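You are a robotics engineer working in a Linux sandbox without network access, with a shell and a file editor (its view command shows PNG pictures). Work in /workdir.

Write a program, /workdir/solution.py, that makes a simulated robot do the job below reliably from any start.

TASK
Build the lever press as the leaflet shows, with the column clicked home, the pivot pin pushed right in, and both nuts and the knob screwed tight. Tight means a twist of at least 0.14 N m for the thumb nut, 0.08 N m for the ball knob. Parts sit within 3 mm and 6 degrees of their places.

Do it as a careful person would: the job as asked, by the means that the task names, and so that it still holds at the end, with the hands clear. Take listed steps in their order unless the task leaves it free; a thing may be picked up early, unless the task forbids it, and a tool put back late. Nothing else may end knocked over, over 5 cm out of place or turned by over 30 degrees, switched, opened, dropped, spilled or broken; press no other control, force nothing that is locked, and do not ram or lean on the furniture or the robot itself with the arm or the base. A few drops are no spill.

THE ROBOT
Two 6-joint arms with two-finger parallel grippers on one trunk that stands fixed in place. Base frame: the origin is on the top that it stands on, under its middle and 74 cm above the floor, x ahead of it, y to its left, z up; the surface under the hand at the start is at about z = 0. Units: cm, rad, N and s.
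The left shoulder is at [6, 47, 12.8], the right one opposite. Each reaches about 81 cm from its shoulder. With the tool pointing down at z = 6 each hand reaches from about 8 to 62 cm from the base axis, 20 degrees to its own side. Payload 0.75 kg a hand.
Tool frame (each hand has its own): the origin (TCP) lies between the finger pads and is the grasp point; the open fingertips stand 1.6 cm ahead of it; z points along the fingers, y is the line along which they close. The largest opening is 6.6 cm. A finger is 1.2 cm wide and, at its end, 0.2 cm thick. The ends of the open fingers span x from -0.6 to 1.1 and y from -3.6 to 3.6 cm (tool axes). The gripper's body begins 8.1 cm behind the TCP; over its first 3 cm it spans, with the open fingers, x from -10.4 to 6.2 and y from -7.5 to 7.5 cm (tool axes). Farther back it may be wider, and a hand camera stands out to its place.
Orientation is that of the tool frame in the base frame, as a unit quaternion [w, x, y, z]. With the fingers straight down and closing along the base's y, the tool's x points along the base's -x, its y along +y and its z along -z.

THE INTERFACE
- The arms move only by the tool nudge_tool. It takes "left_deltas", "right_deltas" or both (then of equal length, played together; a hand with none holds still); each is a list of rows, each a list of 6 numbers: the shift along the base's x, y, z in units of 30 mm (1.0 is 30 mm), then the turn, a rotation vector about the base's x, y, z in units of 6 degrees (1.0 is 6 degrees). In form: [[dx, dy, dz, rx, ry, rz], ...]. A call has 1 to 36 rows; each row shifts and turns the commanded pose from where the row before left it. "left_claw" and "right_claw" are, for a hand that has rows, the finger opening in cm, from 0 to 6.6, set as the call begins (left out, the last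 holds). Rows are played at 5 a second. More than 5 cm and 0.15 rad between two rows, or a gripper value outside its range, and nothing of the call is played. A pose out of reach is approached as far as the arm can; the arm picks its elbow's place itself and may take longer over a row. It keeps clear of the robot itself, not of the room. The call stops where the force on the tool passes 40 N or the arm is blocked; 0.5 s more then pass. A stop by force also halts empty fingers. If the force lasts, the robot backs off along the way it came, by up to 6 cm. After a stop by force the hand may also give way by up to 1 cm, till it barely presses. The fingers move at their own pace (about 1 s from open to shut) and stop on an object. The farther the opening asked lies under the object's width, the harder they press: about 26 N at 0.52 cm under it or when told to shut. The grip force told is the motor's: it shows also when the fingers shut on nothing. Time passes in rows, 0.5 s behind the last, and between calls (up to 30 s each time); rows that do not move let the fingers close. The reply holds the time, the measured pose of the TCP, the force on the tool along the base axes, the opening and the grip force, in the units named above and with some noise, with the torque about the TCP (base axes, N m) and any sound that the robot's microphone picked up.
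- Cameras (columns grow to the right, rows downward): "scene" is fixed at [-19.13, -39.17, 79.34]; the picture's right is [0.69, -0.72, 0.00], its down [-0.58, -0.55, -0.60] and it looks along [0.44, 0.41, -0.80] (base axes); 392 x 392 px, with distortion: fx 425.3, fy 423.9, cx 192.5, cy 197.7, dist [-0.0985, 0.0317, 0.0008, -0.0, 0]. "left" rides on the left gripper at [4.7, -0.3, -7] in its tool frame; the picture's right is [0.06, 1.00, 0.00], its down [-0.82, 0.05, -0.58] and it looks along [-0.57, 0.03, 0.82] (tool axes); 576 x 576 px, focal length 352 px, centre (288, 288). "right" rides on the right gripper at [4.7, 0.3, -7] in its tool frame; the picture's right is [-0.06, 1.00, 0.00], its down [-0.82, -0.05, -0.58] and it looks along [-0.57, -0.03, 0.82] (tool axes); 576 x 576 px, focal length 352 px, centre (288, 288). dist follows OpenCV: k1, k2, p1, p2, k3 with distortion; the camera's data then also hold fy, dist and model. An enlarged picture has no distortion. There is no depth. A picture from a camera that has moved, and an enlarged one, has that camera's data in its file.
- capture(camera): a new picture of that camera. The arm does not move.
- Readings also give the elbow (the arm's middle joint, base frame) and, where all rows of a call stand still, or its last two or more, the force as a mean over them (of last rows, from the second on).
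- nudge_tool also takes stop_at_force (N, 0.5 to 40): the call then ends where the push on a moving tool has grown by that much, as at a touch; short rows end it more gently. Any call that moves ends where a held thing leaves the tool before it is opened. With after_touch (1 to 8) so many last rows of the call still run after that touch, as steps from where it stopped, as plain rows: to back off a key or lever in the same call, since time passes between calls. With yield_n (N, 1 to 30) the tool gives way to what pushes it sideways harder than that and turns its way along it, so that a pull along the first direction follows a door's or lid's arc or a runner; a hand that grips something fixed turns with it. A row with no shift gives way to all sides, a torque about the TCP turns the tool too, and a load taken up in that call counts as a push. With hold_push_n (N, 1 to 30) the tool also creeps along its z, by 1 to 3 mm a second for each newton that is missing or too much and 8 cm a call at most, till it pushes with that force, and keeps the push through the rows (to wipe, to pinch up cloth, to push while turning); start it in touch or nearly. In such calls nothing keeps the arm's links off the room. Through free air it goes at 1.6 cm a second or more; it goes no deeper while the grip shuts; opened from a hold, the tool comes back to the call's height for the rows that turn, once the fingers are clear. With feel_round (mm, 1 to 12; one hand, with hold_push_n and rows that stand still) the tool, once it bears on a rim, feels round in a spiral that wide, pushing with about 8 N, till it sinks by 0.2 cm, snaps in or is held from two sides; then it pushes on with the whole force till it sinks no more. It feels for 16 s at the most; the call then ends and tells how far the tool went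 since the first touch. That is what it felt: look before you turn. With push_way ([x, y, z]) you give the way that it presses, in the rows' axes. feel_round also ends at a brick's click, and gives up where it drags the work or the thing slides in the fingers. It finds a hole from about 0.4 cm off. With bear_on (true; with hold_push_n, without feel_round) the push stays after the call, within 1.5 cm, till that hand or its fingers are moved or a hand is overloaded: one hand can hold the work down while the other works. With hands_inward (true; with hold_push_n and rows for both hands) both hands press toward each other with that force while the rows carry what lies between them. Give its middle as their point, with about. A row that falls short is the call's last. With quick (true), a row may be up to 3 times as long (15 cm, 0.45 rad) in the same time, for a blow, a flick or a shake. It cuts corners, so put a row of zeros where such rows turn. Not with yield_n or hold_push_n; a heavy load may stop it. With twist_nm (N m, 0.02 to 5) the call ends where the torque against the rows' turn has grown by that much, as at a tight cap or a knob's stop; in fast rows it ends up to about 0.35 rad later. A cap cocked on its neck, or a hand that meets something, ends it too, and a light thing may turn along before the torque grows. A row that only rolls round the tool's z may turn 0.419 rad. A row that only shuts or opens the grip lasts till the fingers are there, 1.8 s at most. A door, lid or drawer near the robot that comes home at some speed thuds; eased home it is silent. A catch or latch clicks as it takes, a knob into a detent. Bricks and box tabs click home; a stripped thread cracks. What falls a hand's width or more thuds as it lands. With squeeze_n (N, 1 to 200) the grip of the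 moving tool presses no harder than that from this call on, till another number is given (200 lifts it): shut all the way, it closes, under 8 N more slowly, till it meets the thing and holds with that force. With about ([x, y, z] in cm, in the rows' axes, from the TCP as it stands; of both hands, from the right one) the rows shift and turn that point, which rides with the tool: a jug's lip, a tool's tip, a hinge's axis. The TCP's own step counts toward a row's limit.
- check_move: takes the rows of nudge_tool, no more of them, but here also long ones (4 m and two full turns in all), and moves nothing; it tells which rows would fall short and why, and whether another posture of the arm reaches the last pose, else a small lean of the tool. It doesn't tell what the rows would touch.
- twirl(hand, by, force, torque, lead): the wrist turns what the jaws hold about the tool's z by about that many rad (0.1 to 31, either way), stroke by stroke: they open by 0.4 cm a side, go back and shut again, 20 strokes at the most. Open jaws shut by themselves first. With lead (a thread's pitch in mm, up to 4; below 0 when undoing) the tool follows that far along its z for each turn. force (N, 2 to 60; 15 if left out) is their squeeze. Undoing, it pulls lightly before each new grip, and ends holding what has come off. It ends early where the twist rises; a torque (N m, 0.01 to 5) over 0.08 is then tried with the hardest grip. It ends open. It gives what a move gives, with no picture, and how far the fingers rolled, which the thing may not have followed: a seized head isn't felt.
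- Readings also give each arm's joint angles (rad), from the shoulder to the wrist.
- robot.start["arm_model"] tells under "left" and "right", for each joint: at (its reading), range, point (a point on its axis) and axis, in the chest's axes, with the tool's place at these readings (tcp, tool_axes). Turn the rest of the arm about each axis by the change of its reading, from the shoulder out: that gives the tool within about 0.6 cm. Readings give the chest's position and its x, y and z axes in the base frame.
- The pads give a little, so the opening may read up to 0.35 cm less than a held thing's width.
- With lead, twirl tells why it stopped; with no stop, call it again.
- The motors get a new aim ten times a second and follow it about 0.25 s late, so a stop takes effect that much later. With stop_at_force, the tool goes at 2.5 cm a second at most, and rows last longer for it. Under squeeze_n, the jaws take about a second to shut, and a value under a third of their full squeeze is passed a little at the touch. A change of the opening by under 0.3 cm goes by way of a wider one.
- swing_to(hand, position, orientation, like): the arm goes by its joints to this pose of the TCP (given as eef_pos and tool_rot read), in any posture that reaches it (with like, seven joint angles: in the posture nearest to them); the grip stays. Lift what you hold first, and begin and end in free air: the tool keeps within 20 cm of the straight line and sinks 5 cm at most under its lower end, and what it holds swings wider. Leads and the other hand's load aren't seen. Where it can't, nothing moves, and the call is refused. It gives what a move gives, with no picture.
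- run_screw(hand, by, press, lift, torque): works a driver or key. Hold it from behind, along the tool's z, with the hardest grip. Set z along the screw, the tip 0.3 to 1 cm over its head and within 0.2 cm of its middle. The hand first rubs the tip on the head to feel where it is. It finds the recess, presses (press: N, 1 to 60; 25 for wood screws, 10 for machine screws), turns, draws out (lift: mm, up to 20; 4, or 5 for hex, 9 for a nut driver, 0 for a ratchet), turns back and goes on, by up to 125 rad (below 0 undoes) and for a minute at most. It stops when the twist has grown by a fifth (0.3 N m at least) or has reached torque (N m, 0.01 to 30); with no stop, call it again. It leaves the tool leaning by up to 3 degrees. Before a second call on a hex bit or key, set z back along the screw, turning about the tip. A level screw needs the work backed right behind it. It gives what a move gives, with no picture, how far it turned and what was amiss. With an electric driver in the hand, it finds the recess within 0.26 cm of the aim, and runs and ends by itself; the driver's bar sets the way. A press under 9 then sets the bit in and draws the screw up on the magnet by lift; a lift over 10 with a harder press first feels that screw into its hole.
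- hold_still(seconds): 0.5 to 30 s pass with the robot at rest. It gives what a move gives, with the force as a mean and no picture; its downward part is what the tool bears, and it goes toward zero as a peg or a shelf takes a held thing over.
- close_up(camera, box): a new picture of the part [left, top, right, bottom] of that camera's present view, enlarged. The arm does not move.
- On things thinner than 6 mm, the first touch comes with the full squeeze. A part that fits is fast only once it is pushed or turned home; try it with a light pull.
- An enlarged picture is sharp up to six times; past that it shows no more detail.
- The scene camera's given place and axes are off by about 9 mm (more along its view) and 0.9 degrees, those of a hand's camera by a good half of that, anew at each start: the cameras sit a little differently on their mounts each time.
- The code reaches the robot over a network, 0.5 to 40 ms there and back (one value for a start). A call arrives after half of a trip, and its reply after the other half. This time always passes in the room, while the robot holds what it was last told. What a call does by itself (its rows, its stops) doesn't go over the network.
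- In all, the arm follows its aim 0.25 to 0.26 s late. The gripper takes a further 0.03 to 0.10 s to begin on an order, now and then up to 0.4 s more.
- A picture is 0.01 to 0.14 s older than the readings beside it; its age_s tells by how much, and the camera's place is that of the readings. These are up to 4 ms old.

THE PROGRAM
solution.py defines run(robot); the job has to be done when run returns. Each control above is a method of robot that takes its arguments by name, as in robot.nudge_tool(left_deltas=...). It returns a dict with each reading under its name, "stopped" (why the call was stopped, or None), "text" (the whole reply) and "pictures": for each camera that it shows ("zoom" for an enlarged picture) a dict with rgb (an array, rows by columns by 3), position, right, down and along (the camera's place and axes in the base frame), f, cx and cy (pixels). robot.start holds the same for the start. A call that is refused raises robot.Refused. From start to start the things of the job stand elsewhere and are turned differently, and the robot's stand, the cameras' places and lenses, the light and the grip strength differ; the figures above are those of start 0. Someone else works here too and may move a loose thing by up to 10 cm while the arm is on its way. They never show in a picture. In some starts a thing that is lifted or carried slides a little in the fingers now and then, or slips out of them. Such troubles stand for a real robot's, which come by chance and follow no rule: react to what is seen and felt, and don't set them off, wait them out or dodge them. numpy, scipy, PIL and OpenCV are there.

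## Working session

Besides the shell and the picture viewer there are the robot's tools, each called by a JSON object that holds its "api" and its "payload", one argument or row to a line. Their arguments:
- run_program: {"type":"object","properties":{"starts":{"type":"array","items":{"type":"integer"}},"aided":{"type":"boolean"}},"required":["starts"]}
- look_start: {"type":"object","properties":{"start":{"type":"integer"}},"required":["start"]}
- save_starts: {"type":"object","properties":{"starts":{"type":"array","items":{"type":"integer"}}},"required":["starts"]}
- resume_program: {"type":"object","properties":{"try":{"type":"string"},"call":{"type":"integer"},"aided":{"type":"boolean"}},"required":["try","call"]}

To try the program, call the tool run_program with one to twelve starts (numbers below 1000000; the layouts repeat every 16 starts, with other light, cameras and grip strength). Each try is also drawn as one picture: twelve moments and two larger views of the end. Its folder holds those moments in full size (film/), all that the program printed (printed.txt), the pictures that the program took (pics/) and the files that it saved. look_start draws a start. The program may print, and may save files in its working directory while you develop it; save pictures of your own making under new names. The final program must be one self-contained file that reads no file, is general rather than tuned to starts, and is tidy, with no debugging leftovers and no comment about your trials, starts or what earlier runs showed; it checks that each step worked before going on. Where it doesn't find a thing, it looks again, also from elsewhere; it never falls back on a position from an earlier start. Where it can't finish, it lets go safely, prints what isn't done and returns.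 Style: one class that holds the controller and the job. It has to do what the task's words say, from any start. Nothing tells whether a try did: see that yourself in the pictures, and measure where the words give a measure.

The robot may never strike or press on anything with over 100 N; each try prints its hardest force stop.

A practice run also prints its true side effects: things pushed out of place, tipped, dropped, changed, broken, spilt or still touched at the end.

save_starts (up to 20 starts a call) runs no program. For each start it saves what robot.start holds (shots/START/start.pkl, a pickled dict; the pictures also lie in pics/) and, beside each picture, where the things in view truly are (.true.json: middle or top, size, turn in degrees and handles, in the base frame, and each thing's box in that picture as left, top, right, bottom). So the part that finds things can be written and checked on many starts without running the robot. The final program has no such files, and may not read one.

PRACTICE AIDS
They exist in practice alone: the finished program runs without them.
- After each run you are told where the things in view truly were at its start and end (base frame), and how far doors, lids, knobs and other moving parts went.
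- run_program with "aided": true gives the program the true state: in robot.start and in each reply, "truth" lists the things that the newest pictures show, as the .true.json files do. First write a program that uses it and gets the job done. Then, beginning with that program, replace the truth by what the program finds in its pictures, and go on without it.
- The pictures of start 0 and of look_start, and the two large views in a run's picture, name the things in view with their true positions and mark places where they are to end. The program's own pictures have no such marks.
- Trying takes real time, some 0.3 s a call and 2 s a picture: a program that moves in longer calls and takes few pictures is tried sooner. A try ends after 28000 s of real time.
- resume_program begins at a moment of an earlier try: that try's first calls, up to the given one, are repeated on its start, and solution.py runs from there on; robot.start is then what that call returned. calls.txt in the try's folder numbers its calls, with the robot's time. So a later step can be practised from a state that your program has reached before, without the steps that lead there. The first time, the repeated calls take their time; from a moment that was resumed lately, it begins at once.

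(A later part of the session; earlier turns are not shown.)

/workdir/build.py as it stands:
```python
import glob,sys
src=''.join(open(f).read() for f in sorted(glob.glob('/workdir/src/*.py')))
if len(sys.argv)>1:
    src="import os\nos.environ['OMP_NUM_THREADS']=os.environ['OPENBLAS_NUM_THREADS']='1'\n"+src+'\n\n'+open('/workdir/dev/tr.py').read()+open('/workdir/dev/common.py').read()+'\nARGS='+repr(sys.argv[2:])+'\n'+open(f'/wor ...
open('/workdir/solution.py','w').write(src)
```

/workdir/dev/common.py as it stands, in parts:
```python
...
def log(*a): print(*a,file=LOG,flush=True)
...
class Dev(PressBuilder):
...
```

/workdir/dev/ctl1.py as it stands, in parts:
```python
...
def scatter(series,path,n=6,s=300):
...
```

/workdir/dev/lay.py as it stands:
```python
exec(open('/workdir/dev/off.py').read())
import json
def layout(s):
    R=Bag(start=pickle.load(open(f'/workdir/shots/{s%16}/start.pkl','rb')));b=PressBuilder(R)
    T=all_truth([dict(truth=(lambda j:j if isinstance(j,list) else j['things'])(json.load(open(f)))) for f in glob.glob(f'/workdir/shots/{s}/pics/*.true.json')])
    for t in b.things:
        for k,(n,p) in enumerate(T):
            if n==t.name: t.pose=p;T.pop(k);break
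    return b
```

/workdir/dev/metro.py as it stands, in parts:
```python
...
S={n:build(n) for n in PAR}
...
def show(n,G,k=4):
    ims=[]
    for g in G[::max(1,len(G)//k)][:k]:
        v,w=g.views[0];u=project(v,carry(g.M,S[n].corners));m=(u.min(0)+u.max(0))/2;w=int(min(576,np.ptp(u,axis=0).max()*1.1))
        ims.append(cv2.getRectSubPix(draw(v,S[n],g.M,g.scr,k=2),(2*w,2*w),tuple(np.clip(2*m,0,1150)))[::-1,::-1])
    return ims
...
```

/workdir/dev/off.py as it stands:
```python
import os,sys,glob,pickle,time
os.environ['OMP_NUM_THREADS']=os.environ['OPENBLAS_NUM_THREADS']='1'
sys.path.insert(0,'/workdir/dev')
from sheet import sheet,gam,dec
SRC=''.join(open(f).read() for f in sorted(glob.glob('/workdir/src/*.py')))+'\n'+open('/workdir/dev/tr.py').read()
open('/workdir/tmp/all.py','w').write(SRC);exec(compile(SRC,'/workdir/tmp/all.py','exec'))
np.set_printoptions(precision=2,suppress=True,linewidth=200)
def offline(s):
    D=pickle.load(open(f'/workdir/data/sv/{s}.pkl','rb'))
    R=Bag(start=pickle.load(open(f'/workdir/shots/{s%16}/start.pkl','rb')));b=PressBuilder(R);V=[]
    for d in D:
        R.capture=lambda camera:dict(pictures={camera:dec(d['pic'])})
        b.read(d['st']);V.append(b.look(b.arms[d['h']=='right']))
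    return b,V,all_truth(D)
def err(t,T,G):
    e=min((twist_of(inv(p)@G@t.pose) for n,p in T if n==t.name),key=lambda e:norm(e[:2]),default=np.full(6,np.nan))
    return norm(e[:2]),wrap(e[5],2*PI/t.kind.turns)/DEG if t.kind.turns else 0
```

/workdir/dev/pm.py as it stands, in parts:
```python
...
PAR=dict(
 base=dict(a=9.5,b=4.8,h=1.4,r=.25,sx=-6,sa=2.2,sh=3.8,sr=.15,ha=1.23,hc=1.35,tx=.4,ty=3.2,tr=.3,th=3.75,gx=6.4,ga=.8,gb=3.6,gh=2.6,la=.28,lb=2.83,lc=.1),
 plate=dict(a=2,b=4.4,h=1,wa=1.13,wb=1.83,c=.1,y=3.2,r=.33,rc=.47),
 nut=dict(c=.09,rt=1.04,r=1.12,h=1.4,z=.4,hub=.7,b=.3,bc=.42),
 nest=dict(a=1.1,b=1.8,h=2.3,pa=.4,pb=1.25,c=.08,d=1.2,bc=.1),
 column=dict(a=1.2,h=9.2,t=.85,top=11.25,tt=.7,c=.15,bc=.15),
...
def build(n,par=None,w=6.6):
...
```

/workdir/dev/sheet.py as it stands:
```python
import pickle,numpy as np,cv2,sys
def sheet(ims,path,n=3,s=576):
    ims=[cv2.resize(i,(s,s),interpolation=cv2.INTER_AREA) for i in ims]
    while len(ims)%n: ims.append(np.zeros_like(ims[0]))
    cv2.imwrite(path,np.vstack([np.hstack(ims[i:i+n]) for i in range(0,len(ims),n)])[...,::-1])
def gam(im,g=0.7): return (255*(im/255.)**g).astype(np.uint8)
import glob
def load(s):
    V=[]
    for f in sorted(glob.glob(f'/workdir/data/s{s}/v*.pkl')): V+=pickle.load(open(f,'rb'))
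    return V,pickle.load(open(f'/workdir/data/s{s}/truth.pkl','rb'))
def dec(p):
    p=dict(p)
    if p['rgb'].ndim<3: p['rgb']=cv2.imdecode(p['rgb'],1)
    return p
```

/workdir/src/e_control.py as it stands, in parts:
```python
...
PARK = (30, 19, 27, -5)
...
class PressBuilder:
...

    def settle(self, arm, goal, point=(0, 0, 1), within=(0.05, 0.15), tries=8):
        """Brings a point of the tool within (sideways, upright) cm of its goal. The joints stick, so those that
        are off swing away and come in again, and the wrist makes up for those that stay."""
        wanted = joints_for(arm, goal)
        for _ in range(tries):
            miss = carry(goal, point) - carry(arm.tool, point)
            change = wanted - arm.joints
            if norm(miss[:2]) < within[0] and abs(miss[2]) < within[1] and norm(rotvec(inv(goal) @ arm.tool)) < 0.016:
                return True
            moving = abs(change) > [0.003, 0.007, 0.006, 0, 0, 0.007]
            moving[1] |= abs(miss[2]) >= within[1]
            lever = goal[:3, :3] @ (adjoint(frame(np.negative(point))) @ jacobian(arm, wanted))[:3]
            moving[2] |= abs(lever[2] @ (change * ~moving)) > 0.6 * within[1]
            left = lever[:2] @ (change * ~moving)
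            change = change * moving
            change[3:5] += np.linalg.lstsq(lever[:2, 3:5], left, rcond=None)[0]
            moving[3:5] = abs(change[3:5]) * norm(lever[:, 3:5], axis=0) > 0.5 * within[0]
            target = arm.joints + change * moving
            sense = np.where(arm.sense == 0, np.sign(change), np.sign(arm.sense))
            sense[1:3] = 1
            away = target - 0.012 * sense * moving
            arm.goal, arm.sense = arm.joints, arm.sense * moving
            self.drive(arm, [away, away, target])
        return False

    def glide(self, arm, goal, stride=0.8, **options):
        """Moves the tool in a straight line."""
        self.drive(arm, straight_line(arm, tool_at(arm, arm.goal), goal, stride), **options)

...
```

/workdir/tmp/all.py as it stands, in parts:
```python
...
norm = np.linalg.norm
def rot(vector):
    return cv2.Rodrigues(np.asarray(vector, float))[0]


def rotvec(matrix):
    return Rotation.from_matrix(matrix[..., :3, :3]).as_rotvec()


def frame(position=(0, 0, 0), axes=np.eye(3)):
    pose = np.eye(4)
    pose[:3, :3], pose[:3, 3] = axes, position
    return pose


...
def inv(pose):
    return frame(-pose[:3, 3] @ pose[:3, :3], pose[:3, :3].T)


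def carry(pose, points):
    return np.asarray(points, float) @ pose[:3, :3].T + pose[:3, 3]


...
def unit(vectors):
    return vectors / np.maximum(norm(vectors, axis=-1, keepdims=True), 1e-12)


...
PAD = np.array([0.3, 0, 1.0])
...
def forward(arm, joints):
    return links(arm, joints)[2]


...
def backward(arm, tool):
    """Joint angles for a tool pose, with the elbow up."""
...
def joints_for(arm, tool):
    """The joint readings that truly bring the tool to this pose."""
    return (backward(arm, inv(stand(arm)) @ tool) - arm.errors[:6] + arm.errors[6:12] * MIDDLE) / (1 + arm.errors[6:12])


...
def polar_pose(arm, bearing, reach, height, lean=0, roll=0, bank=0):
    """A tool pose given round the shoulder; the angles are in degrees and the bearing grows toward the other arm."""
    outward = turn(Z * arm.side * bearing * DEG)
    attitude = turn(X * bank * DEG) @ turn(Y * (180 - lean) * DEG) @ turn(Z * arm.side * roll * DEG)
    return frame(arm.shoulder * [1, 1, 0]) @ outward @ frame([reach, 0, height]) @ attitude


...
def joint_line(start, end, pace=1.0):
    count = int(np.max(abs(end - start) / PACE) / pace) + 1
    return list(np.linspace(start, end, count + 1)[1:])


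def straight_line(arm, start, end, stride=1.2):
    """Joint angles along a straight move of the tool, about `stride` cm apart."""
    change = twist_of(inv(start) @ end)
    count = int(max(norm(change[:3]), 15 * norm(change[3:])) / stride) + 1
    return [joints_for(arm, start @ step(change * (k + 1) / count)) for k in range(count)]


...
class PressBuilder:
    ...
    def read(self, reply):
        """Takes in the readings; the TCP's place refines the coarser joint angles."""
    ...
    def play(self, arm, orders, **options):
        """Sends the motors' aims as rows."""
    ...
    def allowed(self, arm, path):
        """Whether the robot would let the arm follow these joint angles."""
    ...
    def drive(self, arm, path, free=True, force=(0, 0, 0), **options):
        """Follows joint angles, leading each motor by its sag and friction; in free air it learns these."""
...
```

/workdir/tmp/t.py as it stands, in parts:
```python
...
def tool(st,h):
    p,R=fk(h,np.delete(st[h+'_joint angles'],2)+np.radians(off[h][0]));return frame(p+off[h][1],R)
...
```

View /workdir/tmp/a.png

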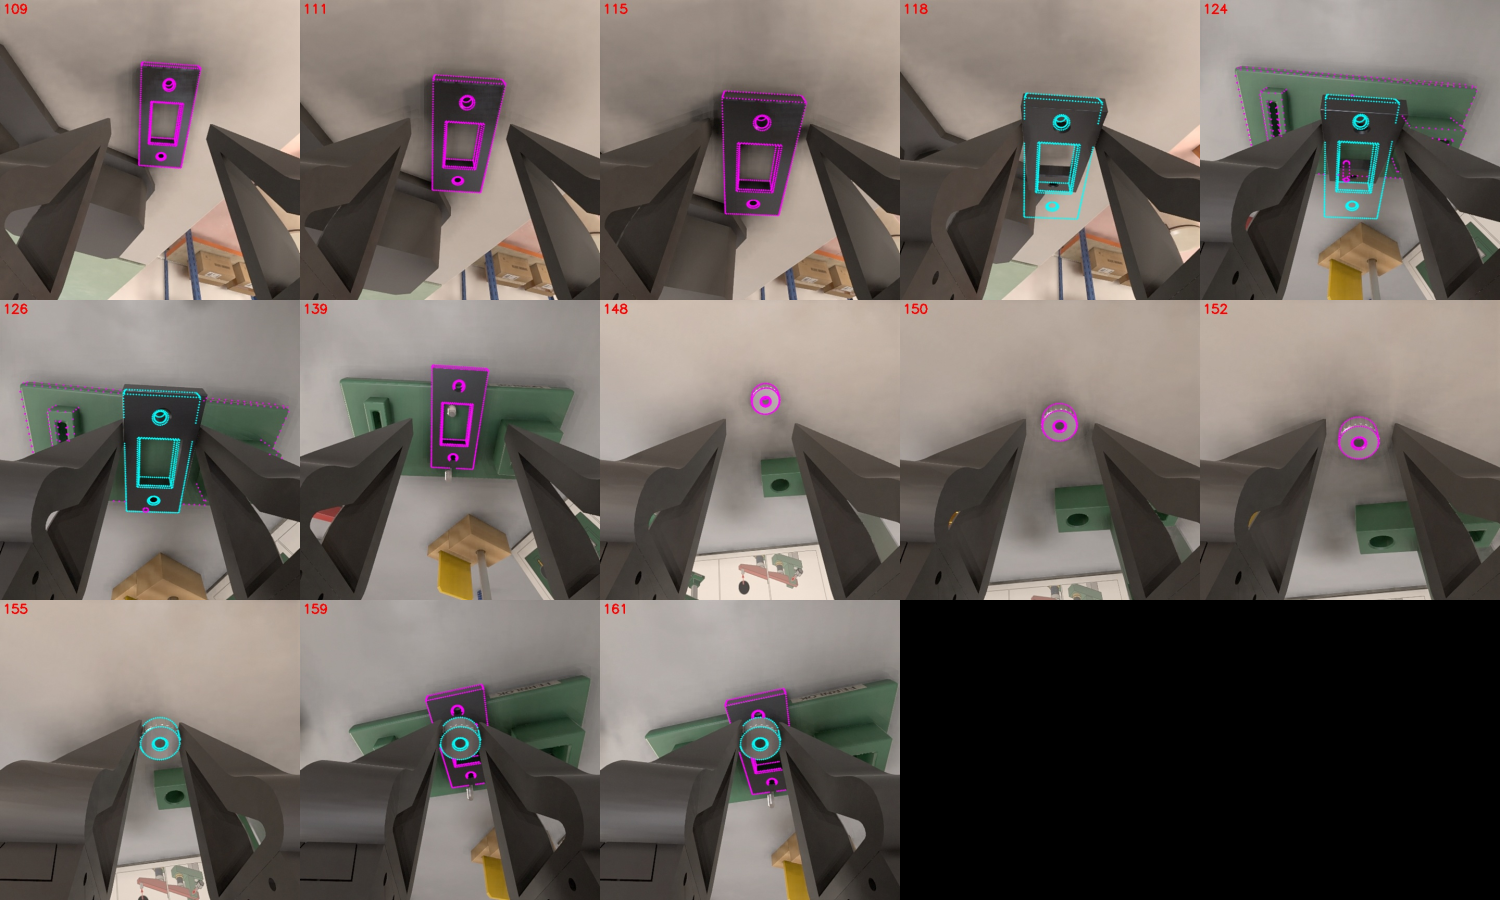

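```bash
cd /workdir
cat > /tmp/g.py <<'E'
exec(open('/workdir/dev/lay.py').read())
L=pickle.load(open('runs/013_start7/log.pkl','rb'))
np.set_printoptions(formatter={'float':lambda x:'%5.1f'%x})
for i in (0,2,10,16):
    k,D,Q=L[i];print(k);print((np.array(Q)*1000).T)
E
python3 /tmp/g.py
```

```text
all15
[[ -3.8  -3.0  -3.3  -2.7  -2.8  -3.7  -3.5  -3.0  -5.1   0.4  -3.5  -1.6]
 [  6.2   6.0   6.0   6.4   6.8   7.4   8.2   7.6   8.5   8.4   9.0   8.4]
 [ -1.5  -2.3   7.1   4.8  11.5   8.9   5.7   7.1   6.3   1.4   1.0   7.4]
 [ -0.0  -2.7   0.2  -1.6  -2.6  -0.0  -1.9  -1.7   0.3  -4.9  -1.9  -2.0]
 [  7.7   5.9   0.4   7.8  -4.6   2.6   3.8  -3.4   3.1   4.3   7.6  -3.6]
 [ -5.5  -3.5  -3.5  -3.5  -3.5  -5.5  -5.5  -3.5  -5.5   0.5  -5.5  -1.5]]
all40
[[ -3.2  -2.2  -5.1  -3.1  -2.2  -1.8  -1.2  -1.9  -3.4  -2.7   1.2  -1.9]
 [ 13.3  13.2  13.4  13.0  13.0  13.6  13.0  13.4  13.4  13.6  13.6  14.8]
 [  7.9   1.0   2.3  -2.9  -1.3   6.1  -9.0  -1.6   8.1   1.1  -2.3   2.4]
 [ -1.8  -4.3  -2.7  -2.7  -3.2  -3.0   0.2  -0.1  -2.9  -4.6  -2.6  -3.1]
 [ -3.0   1.1   0.4   7.5  -1.0  -3.0  11.2   4.3   1.0   3.9   3.7   0.8]
 [ -1.5  -1.5  -5.5  -3.5  -3.5  -3.5  -3.5  -3.5  -5.5  -3.5   0.5  -3.5]]
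down
[[  2.0   0.9   0.8   0.8   0.7   0.5   0.7   0.3   0.2   0.2   0.3   0.0]
 [ 17.0  16.4  16.1  16.3  16.2  16.5  16.6  16.5  16.0  15.8  15.6  16.0]
 [  2.2   2.3   4.1   2.3   4.4   4.2   8.0   7.8   3.9   6.0   2.3  -0.9]
 [ -2.7  -2.7  -2.8  -2.8  -2.8  -2.9  -2.8  -2.0  -2.0  -2.0  -2.0  -2.1]
 [  2.5   0.9   0.9   3.0   1.1   0.8  -2.6  -2.8  -1.2  -1.3   0.3   2.7]
 [  0.5  -1.5  -1.5  -1.5  -1.5  -1.5  -1.5  -1.5  -1.5  -1.5  -1.5  -1.5]]
wait
[[ -4.9  -4.5  -3.3  -1.8  -6.0  -1.3  -2.8  -2.3  -2.6  -3.1  -3.2  -5.3]
 [ 18.0  18.7  18.2  17.2  18.1  17.3  17.6  18.0  17.1  17.7  18.0  18.0]
 [  2.3  -1.6   1.6   4.6  -0.1   5.1  -1.1  -1.3   4.4   1.9   2.1  -1.7]
 [  0.4   0.5   0.2  -2.0   1.9  -2.8   0.4  -3.2   0.5  -2.7  -1.8   2.2]
 [  8.1   9.8   7.5   3.7   7.8   3.1   5.8   7.4   2.7   7.9   8.0  10.1]
 [ -6.5  -5.5  -5.5  -3.5  -6.5  -3.5  -5.5  -3.5  -5.5  -5.5  -6.5  -6.5]]
```

```bash
cd /workdir && cat > /tmp/g.py <<'E'
exec(open('/workdir/dev/lay.py').read())
L=pickle.load(open('runs/013_start7/log.pkl','rb'));b=layout(7);a=b.arms[1];b.robot.nudge_tool=lambda **k:None;b.read=lambda r:None;b.reply=dict(stopped=None)
g=polar_pose(a,70,46,18,0,10);q0=backward(a,g);a.aim=g
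u=np.array([1,0,1,1,-1,1])*.001;s=np.eye(6)[1]*.001;z=np.array([0,0,1,0,-1,0])*.001;r5=np.eye(6)[5]*.001
M=dict(all15=[-15*u]*2,all40=[-40*u]*2,band=[10*s]*3+[-10*s]*3,dither=[k*u for k in(12,-10,8,-6,4,-2) for _ in(0,1)],ramp=[-20*u]+[-k*2*u for k in range(10,0,-1)],down=[-30*z,-30*z,-15*z],slowdown=[-30*z]+[-k*3*z for k in range(10,0,-1)],roll=[40*r5]*2,wait=[-15*u]*2+[0*u]*15)
R=[];prev=None
for k,D,Q in L:
    for d,q in zip(D,Q):
        b.play(a,[q0+d+r for r in M[k]]+[q0+d]*2)
        if prev is not None and k in('all15','all40','ramp','wait'): R.append((forward(a,prev),a.aim,q+q0))
        prev=q+q0
Q=np.array([r[2] for r in R]);rd=lambda x,s:np.round(np.array(x)/s)*s
def ev(n,f): print(n.ljust(22),(np.array([backward(a,f(m,c)) for m,c,_ in R])-Q).std(0)*1000)
ev('none',lambda m,c:c)
quat=lambda R,s:Rotation.from_quat(rd(Rotation.from_matrix(R).as_quat(),s)).as_matrix()
for s in(.05,.1,.2):
    ev(f'abs pos {s}',lambda m,c:frame(rd(c[:3,3],s),c[:3,:3]));ev(f'rel pos {s}',lambda m,c:frame(m[:3,3]+rd(c[:3,3]-m[:3,3],s),c[:3,:3]))
for s in(.002,.005,.01):
    ev(f'abs quat {s}',lambda m,c:frame(c[:3,3],quat(c[:3,:3],s/2)))
    ev(f'rel base {s}',lambda m,c:frame(c[:3,3],rot(rd(rotvec(c@inv(m)),s))@m[:3,:3]))
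    ev(f'rel tool {s}',lambda m,c:frame(c[:3,3],m[:3,:3]@rot(rd(rotvec(inv(m)@c),s))))
E=(Q-[backward(a,c) for _,c,_ in R])*1000;print(np.corrcoef(E.T));print('lag1',[np.corrcoef(E[1:,j],E[:-1,j])[0,1].round(2) for j in range(6)])
from ctl1 import scatter
C=(np.array([backward(a,c) for _,c,_ in R])-q0)*1000
scatter([(f'j{j}',[(C[:,j],(Q-q0)[:,j]*1000)]) for j in (0,2,3,4,5)],'tmp/a.png',5)
E
python3 /tmp/g.py
```

```text
none                   [1.66 3.14 4.12 2.   3.61 2.47]
abs pos 0.05           [1.72 3.24 4.19 2.   3.66 2.5 ]
rel pos 0.05           [1.69 3.09 4.18 2.   3.63 2.49]
abs pos 0.1            [1.82 3.28 4.45 2.   3.68 2.59]
rel pos 0.1            [1.75 3.32 4.63 2.   3.7  2.57]
abs pos 0.2            [1.93 3.67 5.24 2.01 4.05 2.67]
rel pos 0.2            [2.05 3.67 5.45 2.   4.22 2.75]
abs quat 0.002         [1.67 3.19 4.18 2.11 3.73 2.55]
rel base 0.002         [1.69 3.17 4.09 2.05 3.53 2.57]
rel tool 0.002         [1.67 3.17 4.12 2.07 3.65 2.52]
abs quat 0.005         [1.76 3.22 4.44 2.39 4.06 2.63]
rel base 0.005         [1.75 3.32 4.38 2.43 4.1  3.06]
rel tool 0.005         [1.83 3.31 4.2  2.58 4.07 3.15]
abs quat 0.01          [1.88 3.58 5.05 2.95 4.91 4.  ]
rel base 0.01          [2.16 3.79 5.27 3.57 5.58 3.3 ]
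rel tool 0.01          [1.94 3.76 5.46 3.54 5.32 3.21]
[[ 1.    0.02  0.09 -0.56 -0.13  0.67]
 [ 0.02  1.   -0.13 -0.03  0.13 -0.16]
 [ 0.09 -0.13  1.   -0.02 -0.77  0.07]
 [-0.56 -0.03 -0.02  1.    0.1  -0.36]
 [-0.13  0.13 -0.77  0.1   1.   -0.11]
 [ 0.67 -0.16  0.07 -0.36 -0.11  1.  ]]
lag1 [np.float64(0.27), np.float64(0.98), np.float64(0.2), np.float64(0.23), np.float64(-0.06), np.float64(0.17)]
```

View /workdir/tmp/a.png

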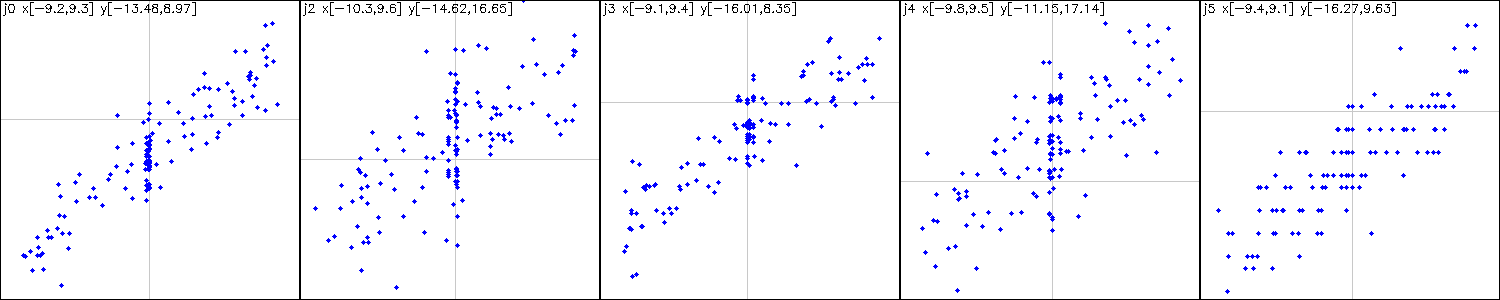

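```bash
cd /workdir && cat > dev/t2.py <<'E'
np.set_printoptions(formatter={'float':lambda x:'%4.1f'%x})
def run(robot):
    b=Dev(robot,'017','survey');a=b.arms[1];rng=np.random.default_rng(0);b.robot=robot;a.errors*=0
    g=polar_pose(a,70,44,18,0,10);q0=backward(a,g);b.drive(a,joint_line(a.goal,q0))
    def sw(q):
        g=forward(a,q);b.read(robot.swing_to(hand=a.name,position=g[:3,3].tolist(),orientation=np.roll(Rotation.from_matrix(g[:3,:3]).as_quat(),1).tolist()));a.aim=g
    sw(q0)
    u=np.array([1,0,1,1,-1,1])*.001;s=np.eye(6)[1]*.001;r=np.eye(6)[5]*.001;o=0*u;A=[-25*u]*2+[o];v=np.array([1,0,1,1,1,1])*.001
    M=dict(plain=A,roll60=A+[60*r]*2,roll3=A+[50*r,50*r,-50*r,-50*r]*3,roll300=A+[k*100*r for k in(1,2,3,2,1)],band3=A+[12*s,12*s,-12*s,-12*s]*3,swing=None,swing2=None,quick=A,other=[-25*v]*2,bandlast=[-25*u+12*s]*2+[12*s]*2+[8*s,4*s],only0=[-25*np.eye(6)[0]*.001]*2,only4=[-25*np.eye(6)[4]*.001]*2,two=A)
    for k,rows in M.items():
        E=[];P=[]
        for i in range(21):
            d=rng.uniform(-.008,.008,6)*[1,0,1,1,1,1]
            if k[:4]=='only': d*=np.eye(6)[int(k[4])]
            if k=='swing': sw(q0+d-25*u);sw(q0+d)
            elif k=='swing2': sw(q0+d-80*u);sw(q0+d)
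            else: b.play(a,[q0+d+x for x in rows]+[q0+d]*2,**(dict(quick=True) if k=='quick' else {}))
            if k=='two':
                for _ in range(3): b.play(a,[q0+d])
            E.append((a.joints-q0-d)*1000);P.append((a.tool-forward(a,q0+d))[:3,3]@rot(Z*q0[0])*10)
        print(k.ljust(8),'mean',np.mean(E[1:],0),'sd',np.std(E[1:],0),'mm',np.std(P[1:],0).round(2).tolist())
E
python3 build.py t2
```

```text
(no output)
```

{"api": "resume_program", "payload": {
  "try": "017_start6",
  "call": 46
}}

```text
start 6: the program ran to its end; ended at 670 s after 380 calls; force stops 0; side effects: none; picture: runs/023_start6/film.png
truly, at the start (base frame, cm): press base middle [20.5, -0.4, 1.9], turned -158.0 degrees; die plate middle [-10.9, 36.6, 0.5], turned -156.0 degrees; brass nest middle [2.9, 28.4, 1.2], turned 47.0 degrees; press head middle [20.1, 24.3, 4.4], turned -96.0 degrees; guide bush middle [16.6, 11.7, 1.9], turned 119.0 degrees; return spring middle [40.9, -31.6, 1.1], turned 106.0 degrees; steel ram middle [30.5, -14.8, 5.2], turned -104.0 degrees; finger guard middle [29.3, -19.9, 3.4], turned -104.0 degrees; red lever middle [8.3, -17.8, 1.6], turned 180.0 degrees; pivot pin middle [11.6, -26.8, 0.9], turned -89.0 degrees; thumb nut middle [11.2, 21.1, 0.7], turned -106.0 degrees; thumb nut middle [25.0, 37.3, 0.7], turned 78.0 degrees; square column middle [26.6, 30.1, 5.6], turned -61.0 degrees; ball knob middle [-0.1, -30.7, 1.4], turned -52.0 degrees; wooden holder middle [29.9, -17.4, 1.5], turned -104.0 degrees; leaflet middle [46.4, 4.8, 13.3], turned -89.0 degrees
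truly, at the end (base frame, cm): press base middle [20.5, -0.4, 1.9], turned -158.0 degrees; die plate middle [-10.9, 36.6, 0.5], turned -156.0 degrees; brass nest middle [2.9, 28.4, 1.2], turned 47.0 degrees; press head middle [20.1, 24.3, 4.4], turned -96.0 degrees; guide bush middle [16.6, 11.7, 1.9], turned 119.0 degrees; return spring middle [40.9, -31.6, 1.1], turned 106.0 degrees; steel ram middle [30.5, -14.8, 5.2], turned -104.0 degrees; finger guard middle [29.3, -19.9, 3.4], turned -104.0 degrees; red lever middle [8.3, -17.8, 1.6], turned 180.0 degrees; pivot pin middle [11.6, -26.8, 0.9], turned -89.0 degrees; thumb nut middle [11.2, 21.1, 0.7], turned -106.0 degrees; thumb nut middle [25.0, 37.3, 0.7], turned 78.0 degrees; square column middle [26.6, 30.1, 5.6], turned -61.0 degrees; ball knob middle [-0.1, -30.7, 1.4], turned -52.0 degrees; wooden holder middle [29.9, -17.4, 1.5], turned -104.0 degrees; leaflet middle [46.4, 4.8, 13.3], turned -89.0 degrees
plain    mean [-1.8 11.8 -0.7 -3.4  3.8 -2.8] sd [ 1.3  1.0  2.3  2.0  2.7  2.9] mm [0.32, 0.5, 0.81]
roll60   mean [-1.2 14.6  1.0 -1.8  1.9  4.4] sd [ 1.3  0.5  2.1  1.8  1.5  1.9] mm [0.39, 0.48, 0.64]
roll3    mean [-1.8 16.1  2.3  0.2  1.7 -7.7] sd [ 1.2  0.6  1.8  2.5  2.7  2.5] mm [0.27, 0.34, 0.41]
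roll300  mean [-1.9 17.0  0.5  0.3  2.8  3.3] sd [ 0.9  0.4  1.3  1.1  1.8  1.9] mm [0.18, 0.3, 0.42]
band3    mean [-0.4 17.6  4.3  0.4 -0.2 -1.8] sd [ 0.6  0.6  1.9  1.2  2.5  2.4] mm [0.51, 0.3, 0.61]
swing    mean [-2.6 17.4 -3.0 -3.7  6.7 -4.6] sd [ 1.1  0.4  1.8  1.9  2.5  2.5] mm [0.19, 0.3, 0.61]
swing2   mean [-2.6 16.3 -3.0 -5.8  5.3 -3.5] sd [ 1.0  0.3  2.3  1.5  2.3  2.3] mm [0.17, 0.23, 0.71]
quick    mean [-1.9 16.5 -2.3 -3.1  6.0 -3.9] sd [ 1.0  0.4  3.1  1.7  3.2  2.6] mm [0.39, 0.47, 0.92]
other    mean [-2.8 16.6 -1.1 -1.6 -2.0 -3.9] sd [ 1.3  0.3  5.0  1.9  3.8  2.9] mm [0.68, 0.36, 1.47]
bandlast mean [-1.8 20.3  0.5 -1.5  3.2 -3.2] sd [ 0.8  0.9  1.8  1.8  1.7  2.4] mm [0.35, 0.23, 0.67]
only0    mean [-1.0 19.3  7.7 -2.3 -0.4  1.6] sd [ 0.9  0.8  1.4  0.3  2.5  0.4] mm [0.44, 0.39, 0.48]
only4    mean [-0.1 17.7  5.6 -0.8 -4.3  1.6] sd [ 0.4  0.5  0.6  1.6  3.1  0.4] mm [0.61, 0.29, 0.24]
two      mean [-1.6 16.4  1.6 -2.1  3.3 -2.7] sd [ 1.2  0.4  2.6  2.1  2.6  3.0] mm [0.25, 0.49, 0.77]
```

```bash
cd /workdir && python3 - <<'E'
s=open('/workdir/src/e_control.py').read()
a=s.index("    def settle(");b=s.index("    def glide(")
s=s[:a]+'''    def settle(self, arm, goal, point=PAD, within=(0.06, 0.15), back=Z, tries=8):
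        """Brings a point of the tool within (sideways, upright) cm of its goal. The joints stick, so each try
        draws back and comes in afresh from the same side, with what the last one taught."""
        before = frame(0.9 * back) @ goal
        start, end = joints_for(arm, before), joints_for(arm, goal)
        across = unit(np.cross(Z, goal[:3, 3] - arm.shoulder))
        for count in range(tries + 1):
            miss, twist = carry(goal, point) - carry(arm.tool, point), rotvec(inv(goal) @ arm.tool)
            slack = 1 + 0.1 * count
            if norm(miss[:2]) < within[0] * slack and abs(miss[2]) < within[1] * slack and norm(twist) < 0.012 * slack:
                return True
            aside = abs(miss @ across) > 0.6 * within[0] or abs(end - arm.joints)[[3, 5]].max() > 0.007
            away = start - 0.016 * np.where(end - start > -0.002, 1, -1) * [aside, 0.5, 1, aside, 1, aside]
            if count < tries:
                self.drive(arm, [away, away, start, start, *straight_line(arm, before, goal, 0.4)])
        return False

'''+s[b:]
open('/workdir/src/e_control.py','w').write(s)
E
cat > dev/t2.py <<'E'
def run(robot):
    b=Dev(robot,'017','survey');rng=np.random.default_rng(0)
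    for t in b.things: t.pose=None
    for a in b.arms:
        N=[];D=[]
        for i in range(20):
            g=polar_pose(a,rng.uniform(70,76),rng.uniform(44,49),rng.uniform(9,23),0,rng.uniform(-30,30))
            b.drive(a,joint_line(a.goal,joints_for(a,frame(Z*(22-g[2,3]))@g)));b.glide(a,frame(Z*2)@g);b.glide(a,g,.6)
            d=[(a.tool[:3,3]-g[:3,3])]
            n=b.robot.n;ok=b.settle(a,g,within=(.04,.15),tries=12);N.append(b.robot.n-n)
            for dz,st in((.7,.3),(2.7,.5)):
                h=frame(-Z*dz)@g;b.glide(a,h,st,free=False);d.append(a.tool[:3,3]-h[:3,3])
            D.append(np.array(d)@rot(Z*a.side*a.joints[0])*10)
        print(N);print(np.mean(D,0).ravel(),np.std(D,0).ravel());print(a.bias*1000,a.drag*1000)
        b.glide(a,frame(Z*(22-g[2,3]))@g);b.drive(a,joint_line(a.goal,backward(a,polar_pose(a,*PARK))))
E
python3 build.py t2; sed -n 1,200p dev/metro.py | cut -c1-260 | head -70; grep -n "base" dev/pm.py | cut -c1-420; python3 -c "
import json;print(json.load(open('dev/par.json'))['base'])"
```

```text
import sys; sys.path.insert(0,'/workdir/dev')
from pm import *
from sheet import *
from lib0 import Rq
from scipy.spatial import cKDTree
np.set_printoptions(precision=3,suppress=True,linewidth=200)
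S={n:build(n) for n in PAR}
def groups(n):
    G=[]
    if n=='finger':
        for s in (6,7,11):
            V,T=load(s)
            for h in('left','right'):
                vs=[v for v in V if v['name']=='fingers' and v['h']==h][:3];p=vs[0]['pic'];st=vs[0]['st']
                M=inv(campose(p))@frame(st[h+'_eef_pos'],Rq(st[h+'_tool_rot']))
                G.append(Bag(views=[(prepare(dec(v['pic'])),w) for v,w in zip(vs,(6.6,4.5,2.2))],M0=M,scr=[],tag=(s,h)))
        for s in range(16):
            st=pickle.load(open(f'/workdir/shots/{s}/start.pkl','rb'))
            for h in('left','right'):
                p=st['pictures'][h];G.append(Bag(views=[(prepare(p),6.6)],M0=inv(campose(p))@frame(st[h+'_eef_pos'],Rq(st[h+'_tool_rot'])),scr=[],tag=(s,h)))
        for g in G:
            A=np.eye(6);c=inv(g.M0)[:3,3];A[:3,3:]=np.cross(np.eye(3),c)
            g.cov=A@np.diag([.3]*3+[.006]*3)**2@A.T;g.reach=1.
        return G
    for s in (6,7,11,12):
        if s==12:
            V=pickle.load(open('/workdir/data/v1.pkl','rb'))+pickle.load(open('/workdir/data/v2.pkl','rb'));T=list({(t['name'],tuple(t['centre'])):t for c in('scene','left','right') for t in json.load(open(f'/workdir/shots/12/pics/000_{c}.true.json'))['things'
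        else: V,T=load(s)
        W=[(NAMES[t['name']],true_pose(t,S)) for t in T if t['name'] in NAMES]
        for i,v in enumerate(V):
            z=v['zoom']
            if z is None: continue
            C=inv(campose(z));h=v['h'];st=v['st']
            for m,p in W:
                if m!=n: continue
                P=C@p;c=carry(P,S[n].middle);u=np.array([z['cx'],z['cy']])+z['f']*c[:2]/c[2]
                if c[2]<5 or (abs(u-288)>230).any() or z['f']/c[2]<(17 if n in('base','holder','guard','ram','plate') else 22): continue
                scr=[(S[k],C@q) for k,q in W if q is not p]+[(build('finger',w=5.6),C@frame(st[h+'_eef_pos'],Rq(st[h+'_tool_rot']))@frame([.5,0,0]))]
                G.append(Bag(views=[(prepare(dec(z)),0)],M0=P,scr=scr,tag=(s,i),cov=np.diag([1.2,1.2,.8,.06,.06,.06])**2,reach=norm(c)*.1))
    return G
def run(n,fixed,its=8):
    G=groups(n);keys=[k for k in PAR[n] if k not in fixed];p0=np.array([PAR[n][k] for k in keys])
    for g in G:
        v=g.views[0][0];c=slide(v,S[n],[g.M0],g.reach,g.scr)
        if not c: g.score=0;continue
        f=max((snap(v,S[n],p,g.cov,g.scr,anchor=g.M0 if n=='finger' else None) for p in c),key=lambda f:f.score);g.M=f.pose;g.score=f.score;g.A=g.M0 if n=='finger' else frame(f.pose[:3,3],g.M0[:3,:3])
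    th=np.median([g.score for g in G])*.8;G=[g for g in G if g.score>th]
    ws=sorted({w for g in G for _,w in g.views})
    for it in range(its):
        sh={w:build(n,w=w) for w in ws};D={}
        for w in ws:
            E=sh[w].edges;D[w]=np.zeros((len(E),len(keys),3));F=lambda E:np.c_[E[:,:3],E[:,12:15]*2,E[:,17]]
            for j,k in enumerate(keys):
                E2=build(n,{**PAR[n],k:PAR[n][k]+.002},w).edges;d,ix=cKDTree(F(E2)).query(F(E));dd=E2[ix,:3]-E[:,:3]
                dd-=E2[ix,3:6]*(dd*E2[ix,3:6]).sum(1,keepdims=True);dd/=.002;dd[norm(dd,axis=1)>3]=0;D[w][:,j]=dd
        H=np.eye(len(keys))/.15**2;b=-H@(np.array([PAR[n][k] for k in keys])-p0);sc=[]
        for g in G:
          for rep in range(2):
            A=np.zeros((6+len(keys),)*2);r=np.zeros(6+len(keys));A[:6,:6]=np.linalg.inv(g.cov);r[:6]=-A[:6,:6]@twist_of(inv(g.A)@g.M)
            for v,w in g.views:
                l=outline(v,sh[w],g.M,g.scr,900);px,nr,J=trace(v,l,g.M);scale=v.f/carry(g.M,sh[w].middle)[2]
                fine=np.hypot(.6,.012*scale);wd=max(fine*1.2,.07*scale*.7**it)
                pl,stg=edge_candidates(v,px,nr,int(3*wd)+2,1.6 if scale>70 else .8)
                o=stg*np.exp(-.5*(pl/wd)**2);s=o*stg/(o.sum(1,keepdims=True)+.1)*l.weight[:,None]*2/(wd*fine)
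                ix=cKDTree(sh[w].edges[:,:3]).query(l.points)[1];JJ=np.c_[J,np.einsum('nkd,nd->nk',D[w][ix],J[:,:3])]
                A+=JJ.T*s.sum(1)@JJ;r+=JJ.T@(s*pl).sum(1)
                if rep: sc.append((stg*np.exp(-.5*(pl/1.5/fine)**2)).max(1)@l.weight/l.weight.sum())
            if not rep: g.M=g.M@step(np.linalg.solve(A[:6,:6],r[:6]))
          g.Ai=np.linalg.inv(A[:6,:6]);g.B=A[:6,6:];g.r=r[:6]
          H+=A[6:,6:]-g.B.T@g.Ai@g.B;b+=r[6:]-g.B.T@g.Ai@r[:6]
6: base=dict(a=9.5,b=4.8,h=1.4,r=.25,sx=-6,sa=2.2,sh=3.8,sr=.15,ha=1.23,hc=1.35,tx=.4,ty=3.2,tr=.3,th=3.75,gx=6.4,ga=.8,gb=3.6,gh=2.6,la=.28,lb=2.83,lc=.1),
30:    if n=='base': return make_shape([block(0,0,p.a,p.b,0,p.h,p.r),block(p.sx,0,p.sa,p.sa,p.h-p.sr,p.sh,p.sr),block(p.gx,0,p.ga,p.gb,p.h-.1,p.gh,.1)]+[lathe(p.tx,s*p.ty,(p.h,p.tr),(p.th-.08,p.tr),(p.th,p.tr-.08)) for s in(-1,1)],
48:NAMES={'leaflet':'leaflet','press base':'base','die plate':'plate','thumb nut':'nut','brass nest':'nest','square column':'column','press head':'head','guide bush':'bush','return spring':'spring','steel ram':'ram','finger guard':'guard','wooden holder':'holder','red lever':'lever','pivot pin':'pin','ball knob':'knob'}
{'a': 9.5, 'b': 4.801886345075743, 'h': 1.2123690992264444, 'r': 0.2, 'sx': -6.03447107662533, 'sa': 2.203634637131014, 'sh': 3.8, 'sr': 0.13139508661530144, 'ha': 1.2267294122024173, 'hc': 1.3955594959556727, 'tx': 0.5195140277788718, 'ty': 3.231460200262031, 'tr': 0.27948111829479744, 'th': 3.7, 'gx': 6.467962327483571, 'ga': 0.7972940177020741, 'gb': 3.6238173740855997, 'gh': 2.592098749805846, 'la': 0.27231607750456593, 'lb': 2.8460325080883435, 'lc': 0.128183154961342}
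```

{"api": "resume_program", "payload": {
  "try": "017_start6",
  "call": 46
}}

```text
start 6: the program ran to its end; ended at 809 s after 388 calls; force stops 0; side effects: none; picture: runs/024_start6/film.png
truly, at the start (base frame, cm): press base middle [20.5, -0.4, 1.9], turned -158.0 degrees; die plate middle [-10.9, 36.6, 0.5], turned -156.0 degrees; brass nest middle [2.9, 28.4, 1.2], turned 47.0 degrees; press head middle [20.1, 24.3, 4.4], turned -96.0 degrees; guide bush middle [16.6, 11.7, 1.9], turned 119.0 degrees; return spring middle [40.9, -31.6, 1.1], turned 106.0 degrees; steel ram middle [30.5, -14.8, 5.2], turned -104.0 degrees; finger guard middle [29.3, -19.9, 3.4], turned -104.0 degrees; red lever middle [8.3, -17.8, 1.6], turned 180.0 degrees; pivot pin middle [11.6, -26.8, 0.9], turned -89.0 degrees; thumb nut middle [11.2, 21.1, 0.7], turned -106.0 degrees; thumb nut middle [25.0, 37.3, 0.7], turned 78.0 degrees; square column middle [26.6, 30.1, 5.6], turned -61.0 degrees; ball knob middle [-0.1, -30.7, 1.4], turned -52.0 degrees; wooden holder middle [29.9, -17.4, 1.5], turned -104.0 degrees; leaflet middle [46.4, 4.8, 13.3], turned -89.0 degrees
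truly, at the end (base frame, cm): press base middle [20.5, -0.4, 1.9], turned -158.0 degrees; die plate middle [-10.9, 36.6, 0.5], turned -156.0 degrees; brass nest middle [2.9, 28.4, 1.2], turned 47.0 degrees; press head middle [20.1, 24.3, 4.4], turned -96.0 degrees; guide bush middle [16.6, 11.7, 1.9], turned 119.0 degrees; return spring middle [40.9, -31.6, 1.1], turned 106.0 degrees; steel ram middle [30.5, -14.8, 5.2], turned -104.0 degrees; finger guard middle [29.3, -19.9, 3.4], turned -104.0 degrees; red lever middle [8.3, -17.8, 1.6], turned 180.0 degrees; pivot pin middle [11.6, -26.8, 0.9], turned -89.0 degrees; thumb nut middle [11.2, 21.1, 0.7], turned -106.0 degrees; thumb nut middle [25.0, 37.3, 0.7], turned 78.0 degrees; square column middle [26.6, 30.1, 5.6], turned -61.0 degrees; ball knob middle [-0.1, -30.7, 1.4], turned -52.0 degrees; wooden holder middle [29.9, -17.4, 1.5], turned -104.0 degrees
[3, 12, 1, 4, 1, 2, 12, 6, 3, 4, 8, 2, 2, 3, 2, 0, 4, 2, 3, 4]
[-0.1  -0.45  1.17 -0.03 -0.21  0.06 -0.37 -0.45  0.33] [0.74 1.34 1.75 0.39 0.74 0.86 0.37 0.76 0.88]
[  2.55   7.25  15.65 -17.46  -9.88   5.12] [ 2.32  1.28  1.98  0.06 -1.68  1.65]
[5, 3, 7, 3, 3, 4, 3, 12, 12, 12, 12, 12, 4, 3, 1, 1, 2, 4, 1, 2]
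[-0.01  0.57  1.02 -0.36  0.84  0.07 -0.78  1.06  0.1 ] [0.76 1.55 2.44 0.43 1.06 1.2  0.47 1.01 1.83]
[  8.95   9.28  32.7  -13.96 -25.62   3.59] [ 1.58  8.    3.2  -1.24  1.23  1.77]
```

```bash
cd /workdir && tail -n +71 dev/metro.py | cut -c1-250; sed -n 31p dev/pm.py | cut -c1-400; cat > /tmp/b.py <<'E'
exec(open('/workdir/dev/off.py').read())
from sheet import load
ims=[]
for s in (6,7,11):
    V,T=load(s);ims+=[gam(dec(v['zoom'])['rgb'],.6) for v in V if v['name']=='press base' and v['zoom'] is not None][:4]
sheet(ims[:12:2],'tmp/a.png',3,500)
E
python3 /tmp/b.py
```

```text
        d=np.linalg.solve(H,b)*1.4
        for g in G: g.M=g.M@step(g.Ai@(g.r-g.B@d))
        for k,x in zip(keys,d): PAR[n][k]=float(PAR[n][k]+x)
        for k in ('c','bc','lc','r','sr'):
            if k in keys: PAR[n][k]=max(PAR[n][k],.03)
        if it==0: s0=np.mean(sc)
    sd=np.sqrt(np.diag(np.linalg.inv(H)))
    print(n,len(G),'score %.2f->%.2f'%(s0,np.mean(sc)),' '.join(f'{k}={PAR[n][k]:.3f}'+('?' if s>.03 else '') for k,s in zip(keys,sd)))
    J=json.load(open('/workdir/dev/par.json')) if os.path.exists('/workdir/dev/par.json') else {};J[n]=PAR[n];json.dump(J,open('/workdir/dev/par.json','w'))
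    S[n]=build(n);return G
def show(n,G,k=4):
    ims=[]
    for g in G[::max(1,len(G)//k)][:k]:
        v,w=g.views[0];u=project(v,carry(g.M,S[n].corners));m=(u.min(0)+u.max(0))/2;w=int(min(576,np.ptp(u,axis=0).max()*1.1))
        ims.append(cv2.getRectSubPix(draw(v,S[n],g.M,g.scr,k=2),(2*w,2*w),tuple(np.clip(2*m,0,1150)))[::-1,::-1])
    return ims
FIX=dict(finger=['z1','yo1'],base=['a'],plate=['b'],nut=['h'],nest=['b'],column=['a'],head=['x0','x1'],bush=['h','R'],spring=['h'],ram=['h','R'],guard=['b','h'],holder=['a'],lever=['x0','x1'],pin=['l'])
if __name__=='__main__':
    ims=[]
    for n in sys.argv[1:]:
        G=run(n,FIX[n],14);ims+=show(n,G)
        if n=='finger':
            E=np.array([twist_of(g.M0@inv(g.M)) for g in G]);E[:,3:]/=DEG;print(E.mean(0),E.std(0));print(E[:6]);print(E[[18,19,20,21,28,29]])
    sheet(ims,'/workdir/tmp/a.png',4,480)
        [square(p.sx,0,(p.h,p.ha,p.ha),(p.sh-.12,p.ha,p.ha)),square(p.sx,0,(p.sh-.12,p.ha,p.ha),(p.sh,p.hc,p.hc)),square(p.gx,0,(p.h,p.la,p.lb),(p.gh-p.lc,p.la,p.lb)),square(p.gx,0,(p.gh-p.lc,p.la,p.lb),(p.gh,p.la+p.lc,p.lb+p.lc))],.25)
```

View /workdir/tmp/a.png

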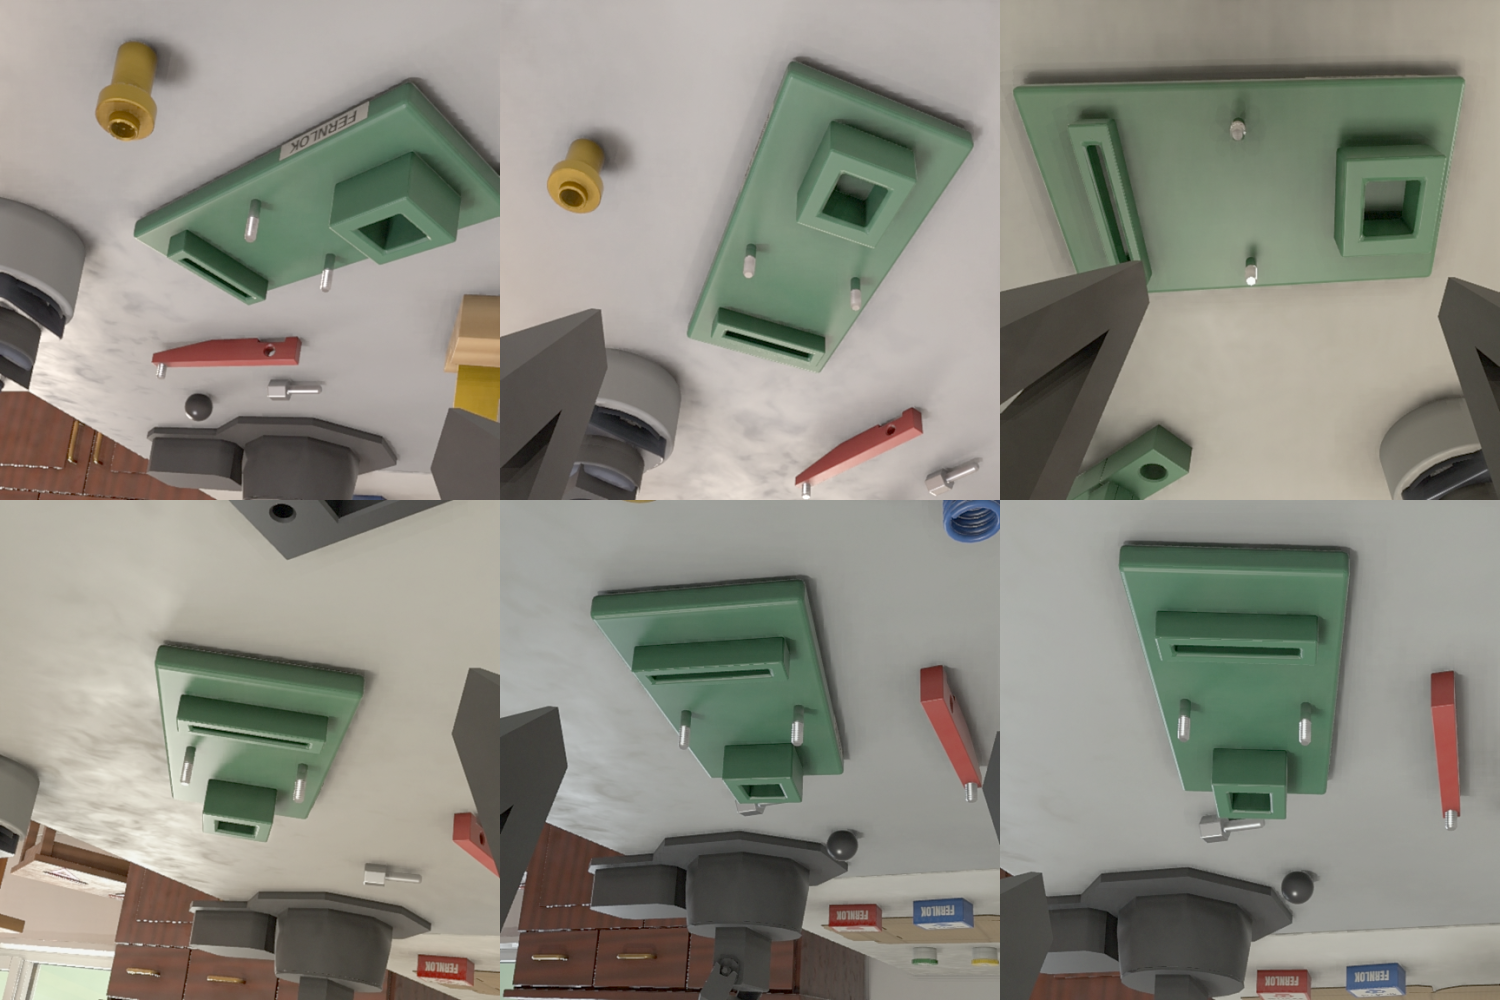

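```bash
cd /workdir && cp dev/par.json tmp/par0.json && sed -i '31s/square(p.sx,0,(p.h,p.ha,p.ha)/square(p.sx,0,(p.sf,p.ha,p.ha)/' dev/pm.py && sed -i '6s/base=dict(a=9.5/base=dict(sf=1.4,a=9.5/' dev/pm.py && grep -n "par.json" dev/pm.py | cut -c1-200; cat > /tmp/b.py <<'E'
import sys;sys.path.insert(0,'/workdir/dev')
from metro import *
import metro
PAR['base'].update(h=1.4,r=.3,sf=float(sys.argv[1]),sh=3.8,th=3.8,gh=2.7);S['base']=build('base')
G=run('base',['a','h'],12);sheet(show('base',G,3),f'/workdir/tmp/a{sys.argv[1]}.png',3,560)
E
export OMP_NUM_THREADS=1; (python3 /tmp/b.py 0.1 & python3 /tmp/b.py 1.3; wait)
```

```text
22:if os.path.exists('/workdir/dev/par.json'):
23:    for k,v in json.load(open('/workdir/dev/par.json')).items(): PAR[k].update({a:b for a,b in v.items() if a in PAR[k]})
base 62 score 0.64->0.66 sf=1.520 b=4.812 r=0.330 sx=-6.014 sa=2.203 sh=3.786 sr=0.129 ha=1.221 hc=1.386 tx=0.514 ty=3.222 tr=0.285 th=3.689 gx=6.458 ga=0.794 gb=3.612 gh=2.720 la=0.271 lb=2.836 lc=0.135
base 62 score 0.65->0.66 sf=0.170 b=4.810 r=0.311 sx=-6.014 sa=2.204 sh=3.794 sr=0.143 ha=1.221 hc=1.387 tx=0.518 ty=3.219 tr=0.283 th=3.638 gx=6.458 ga=0.800 gb=3.609 gh=2.732 la=0.269 lb=2.835 lc=0.135
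```

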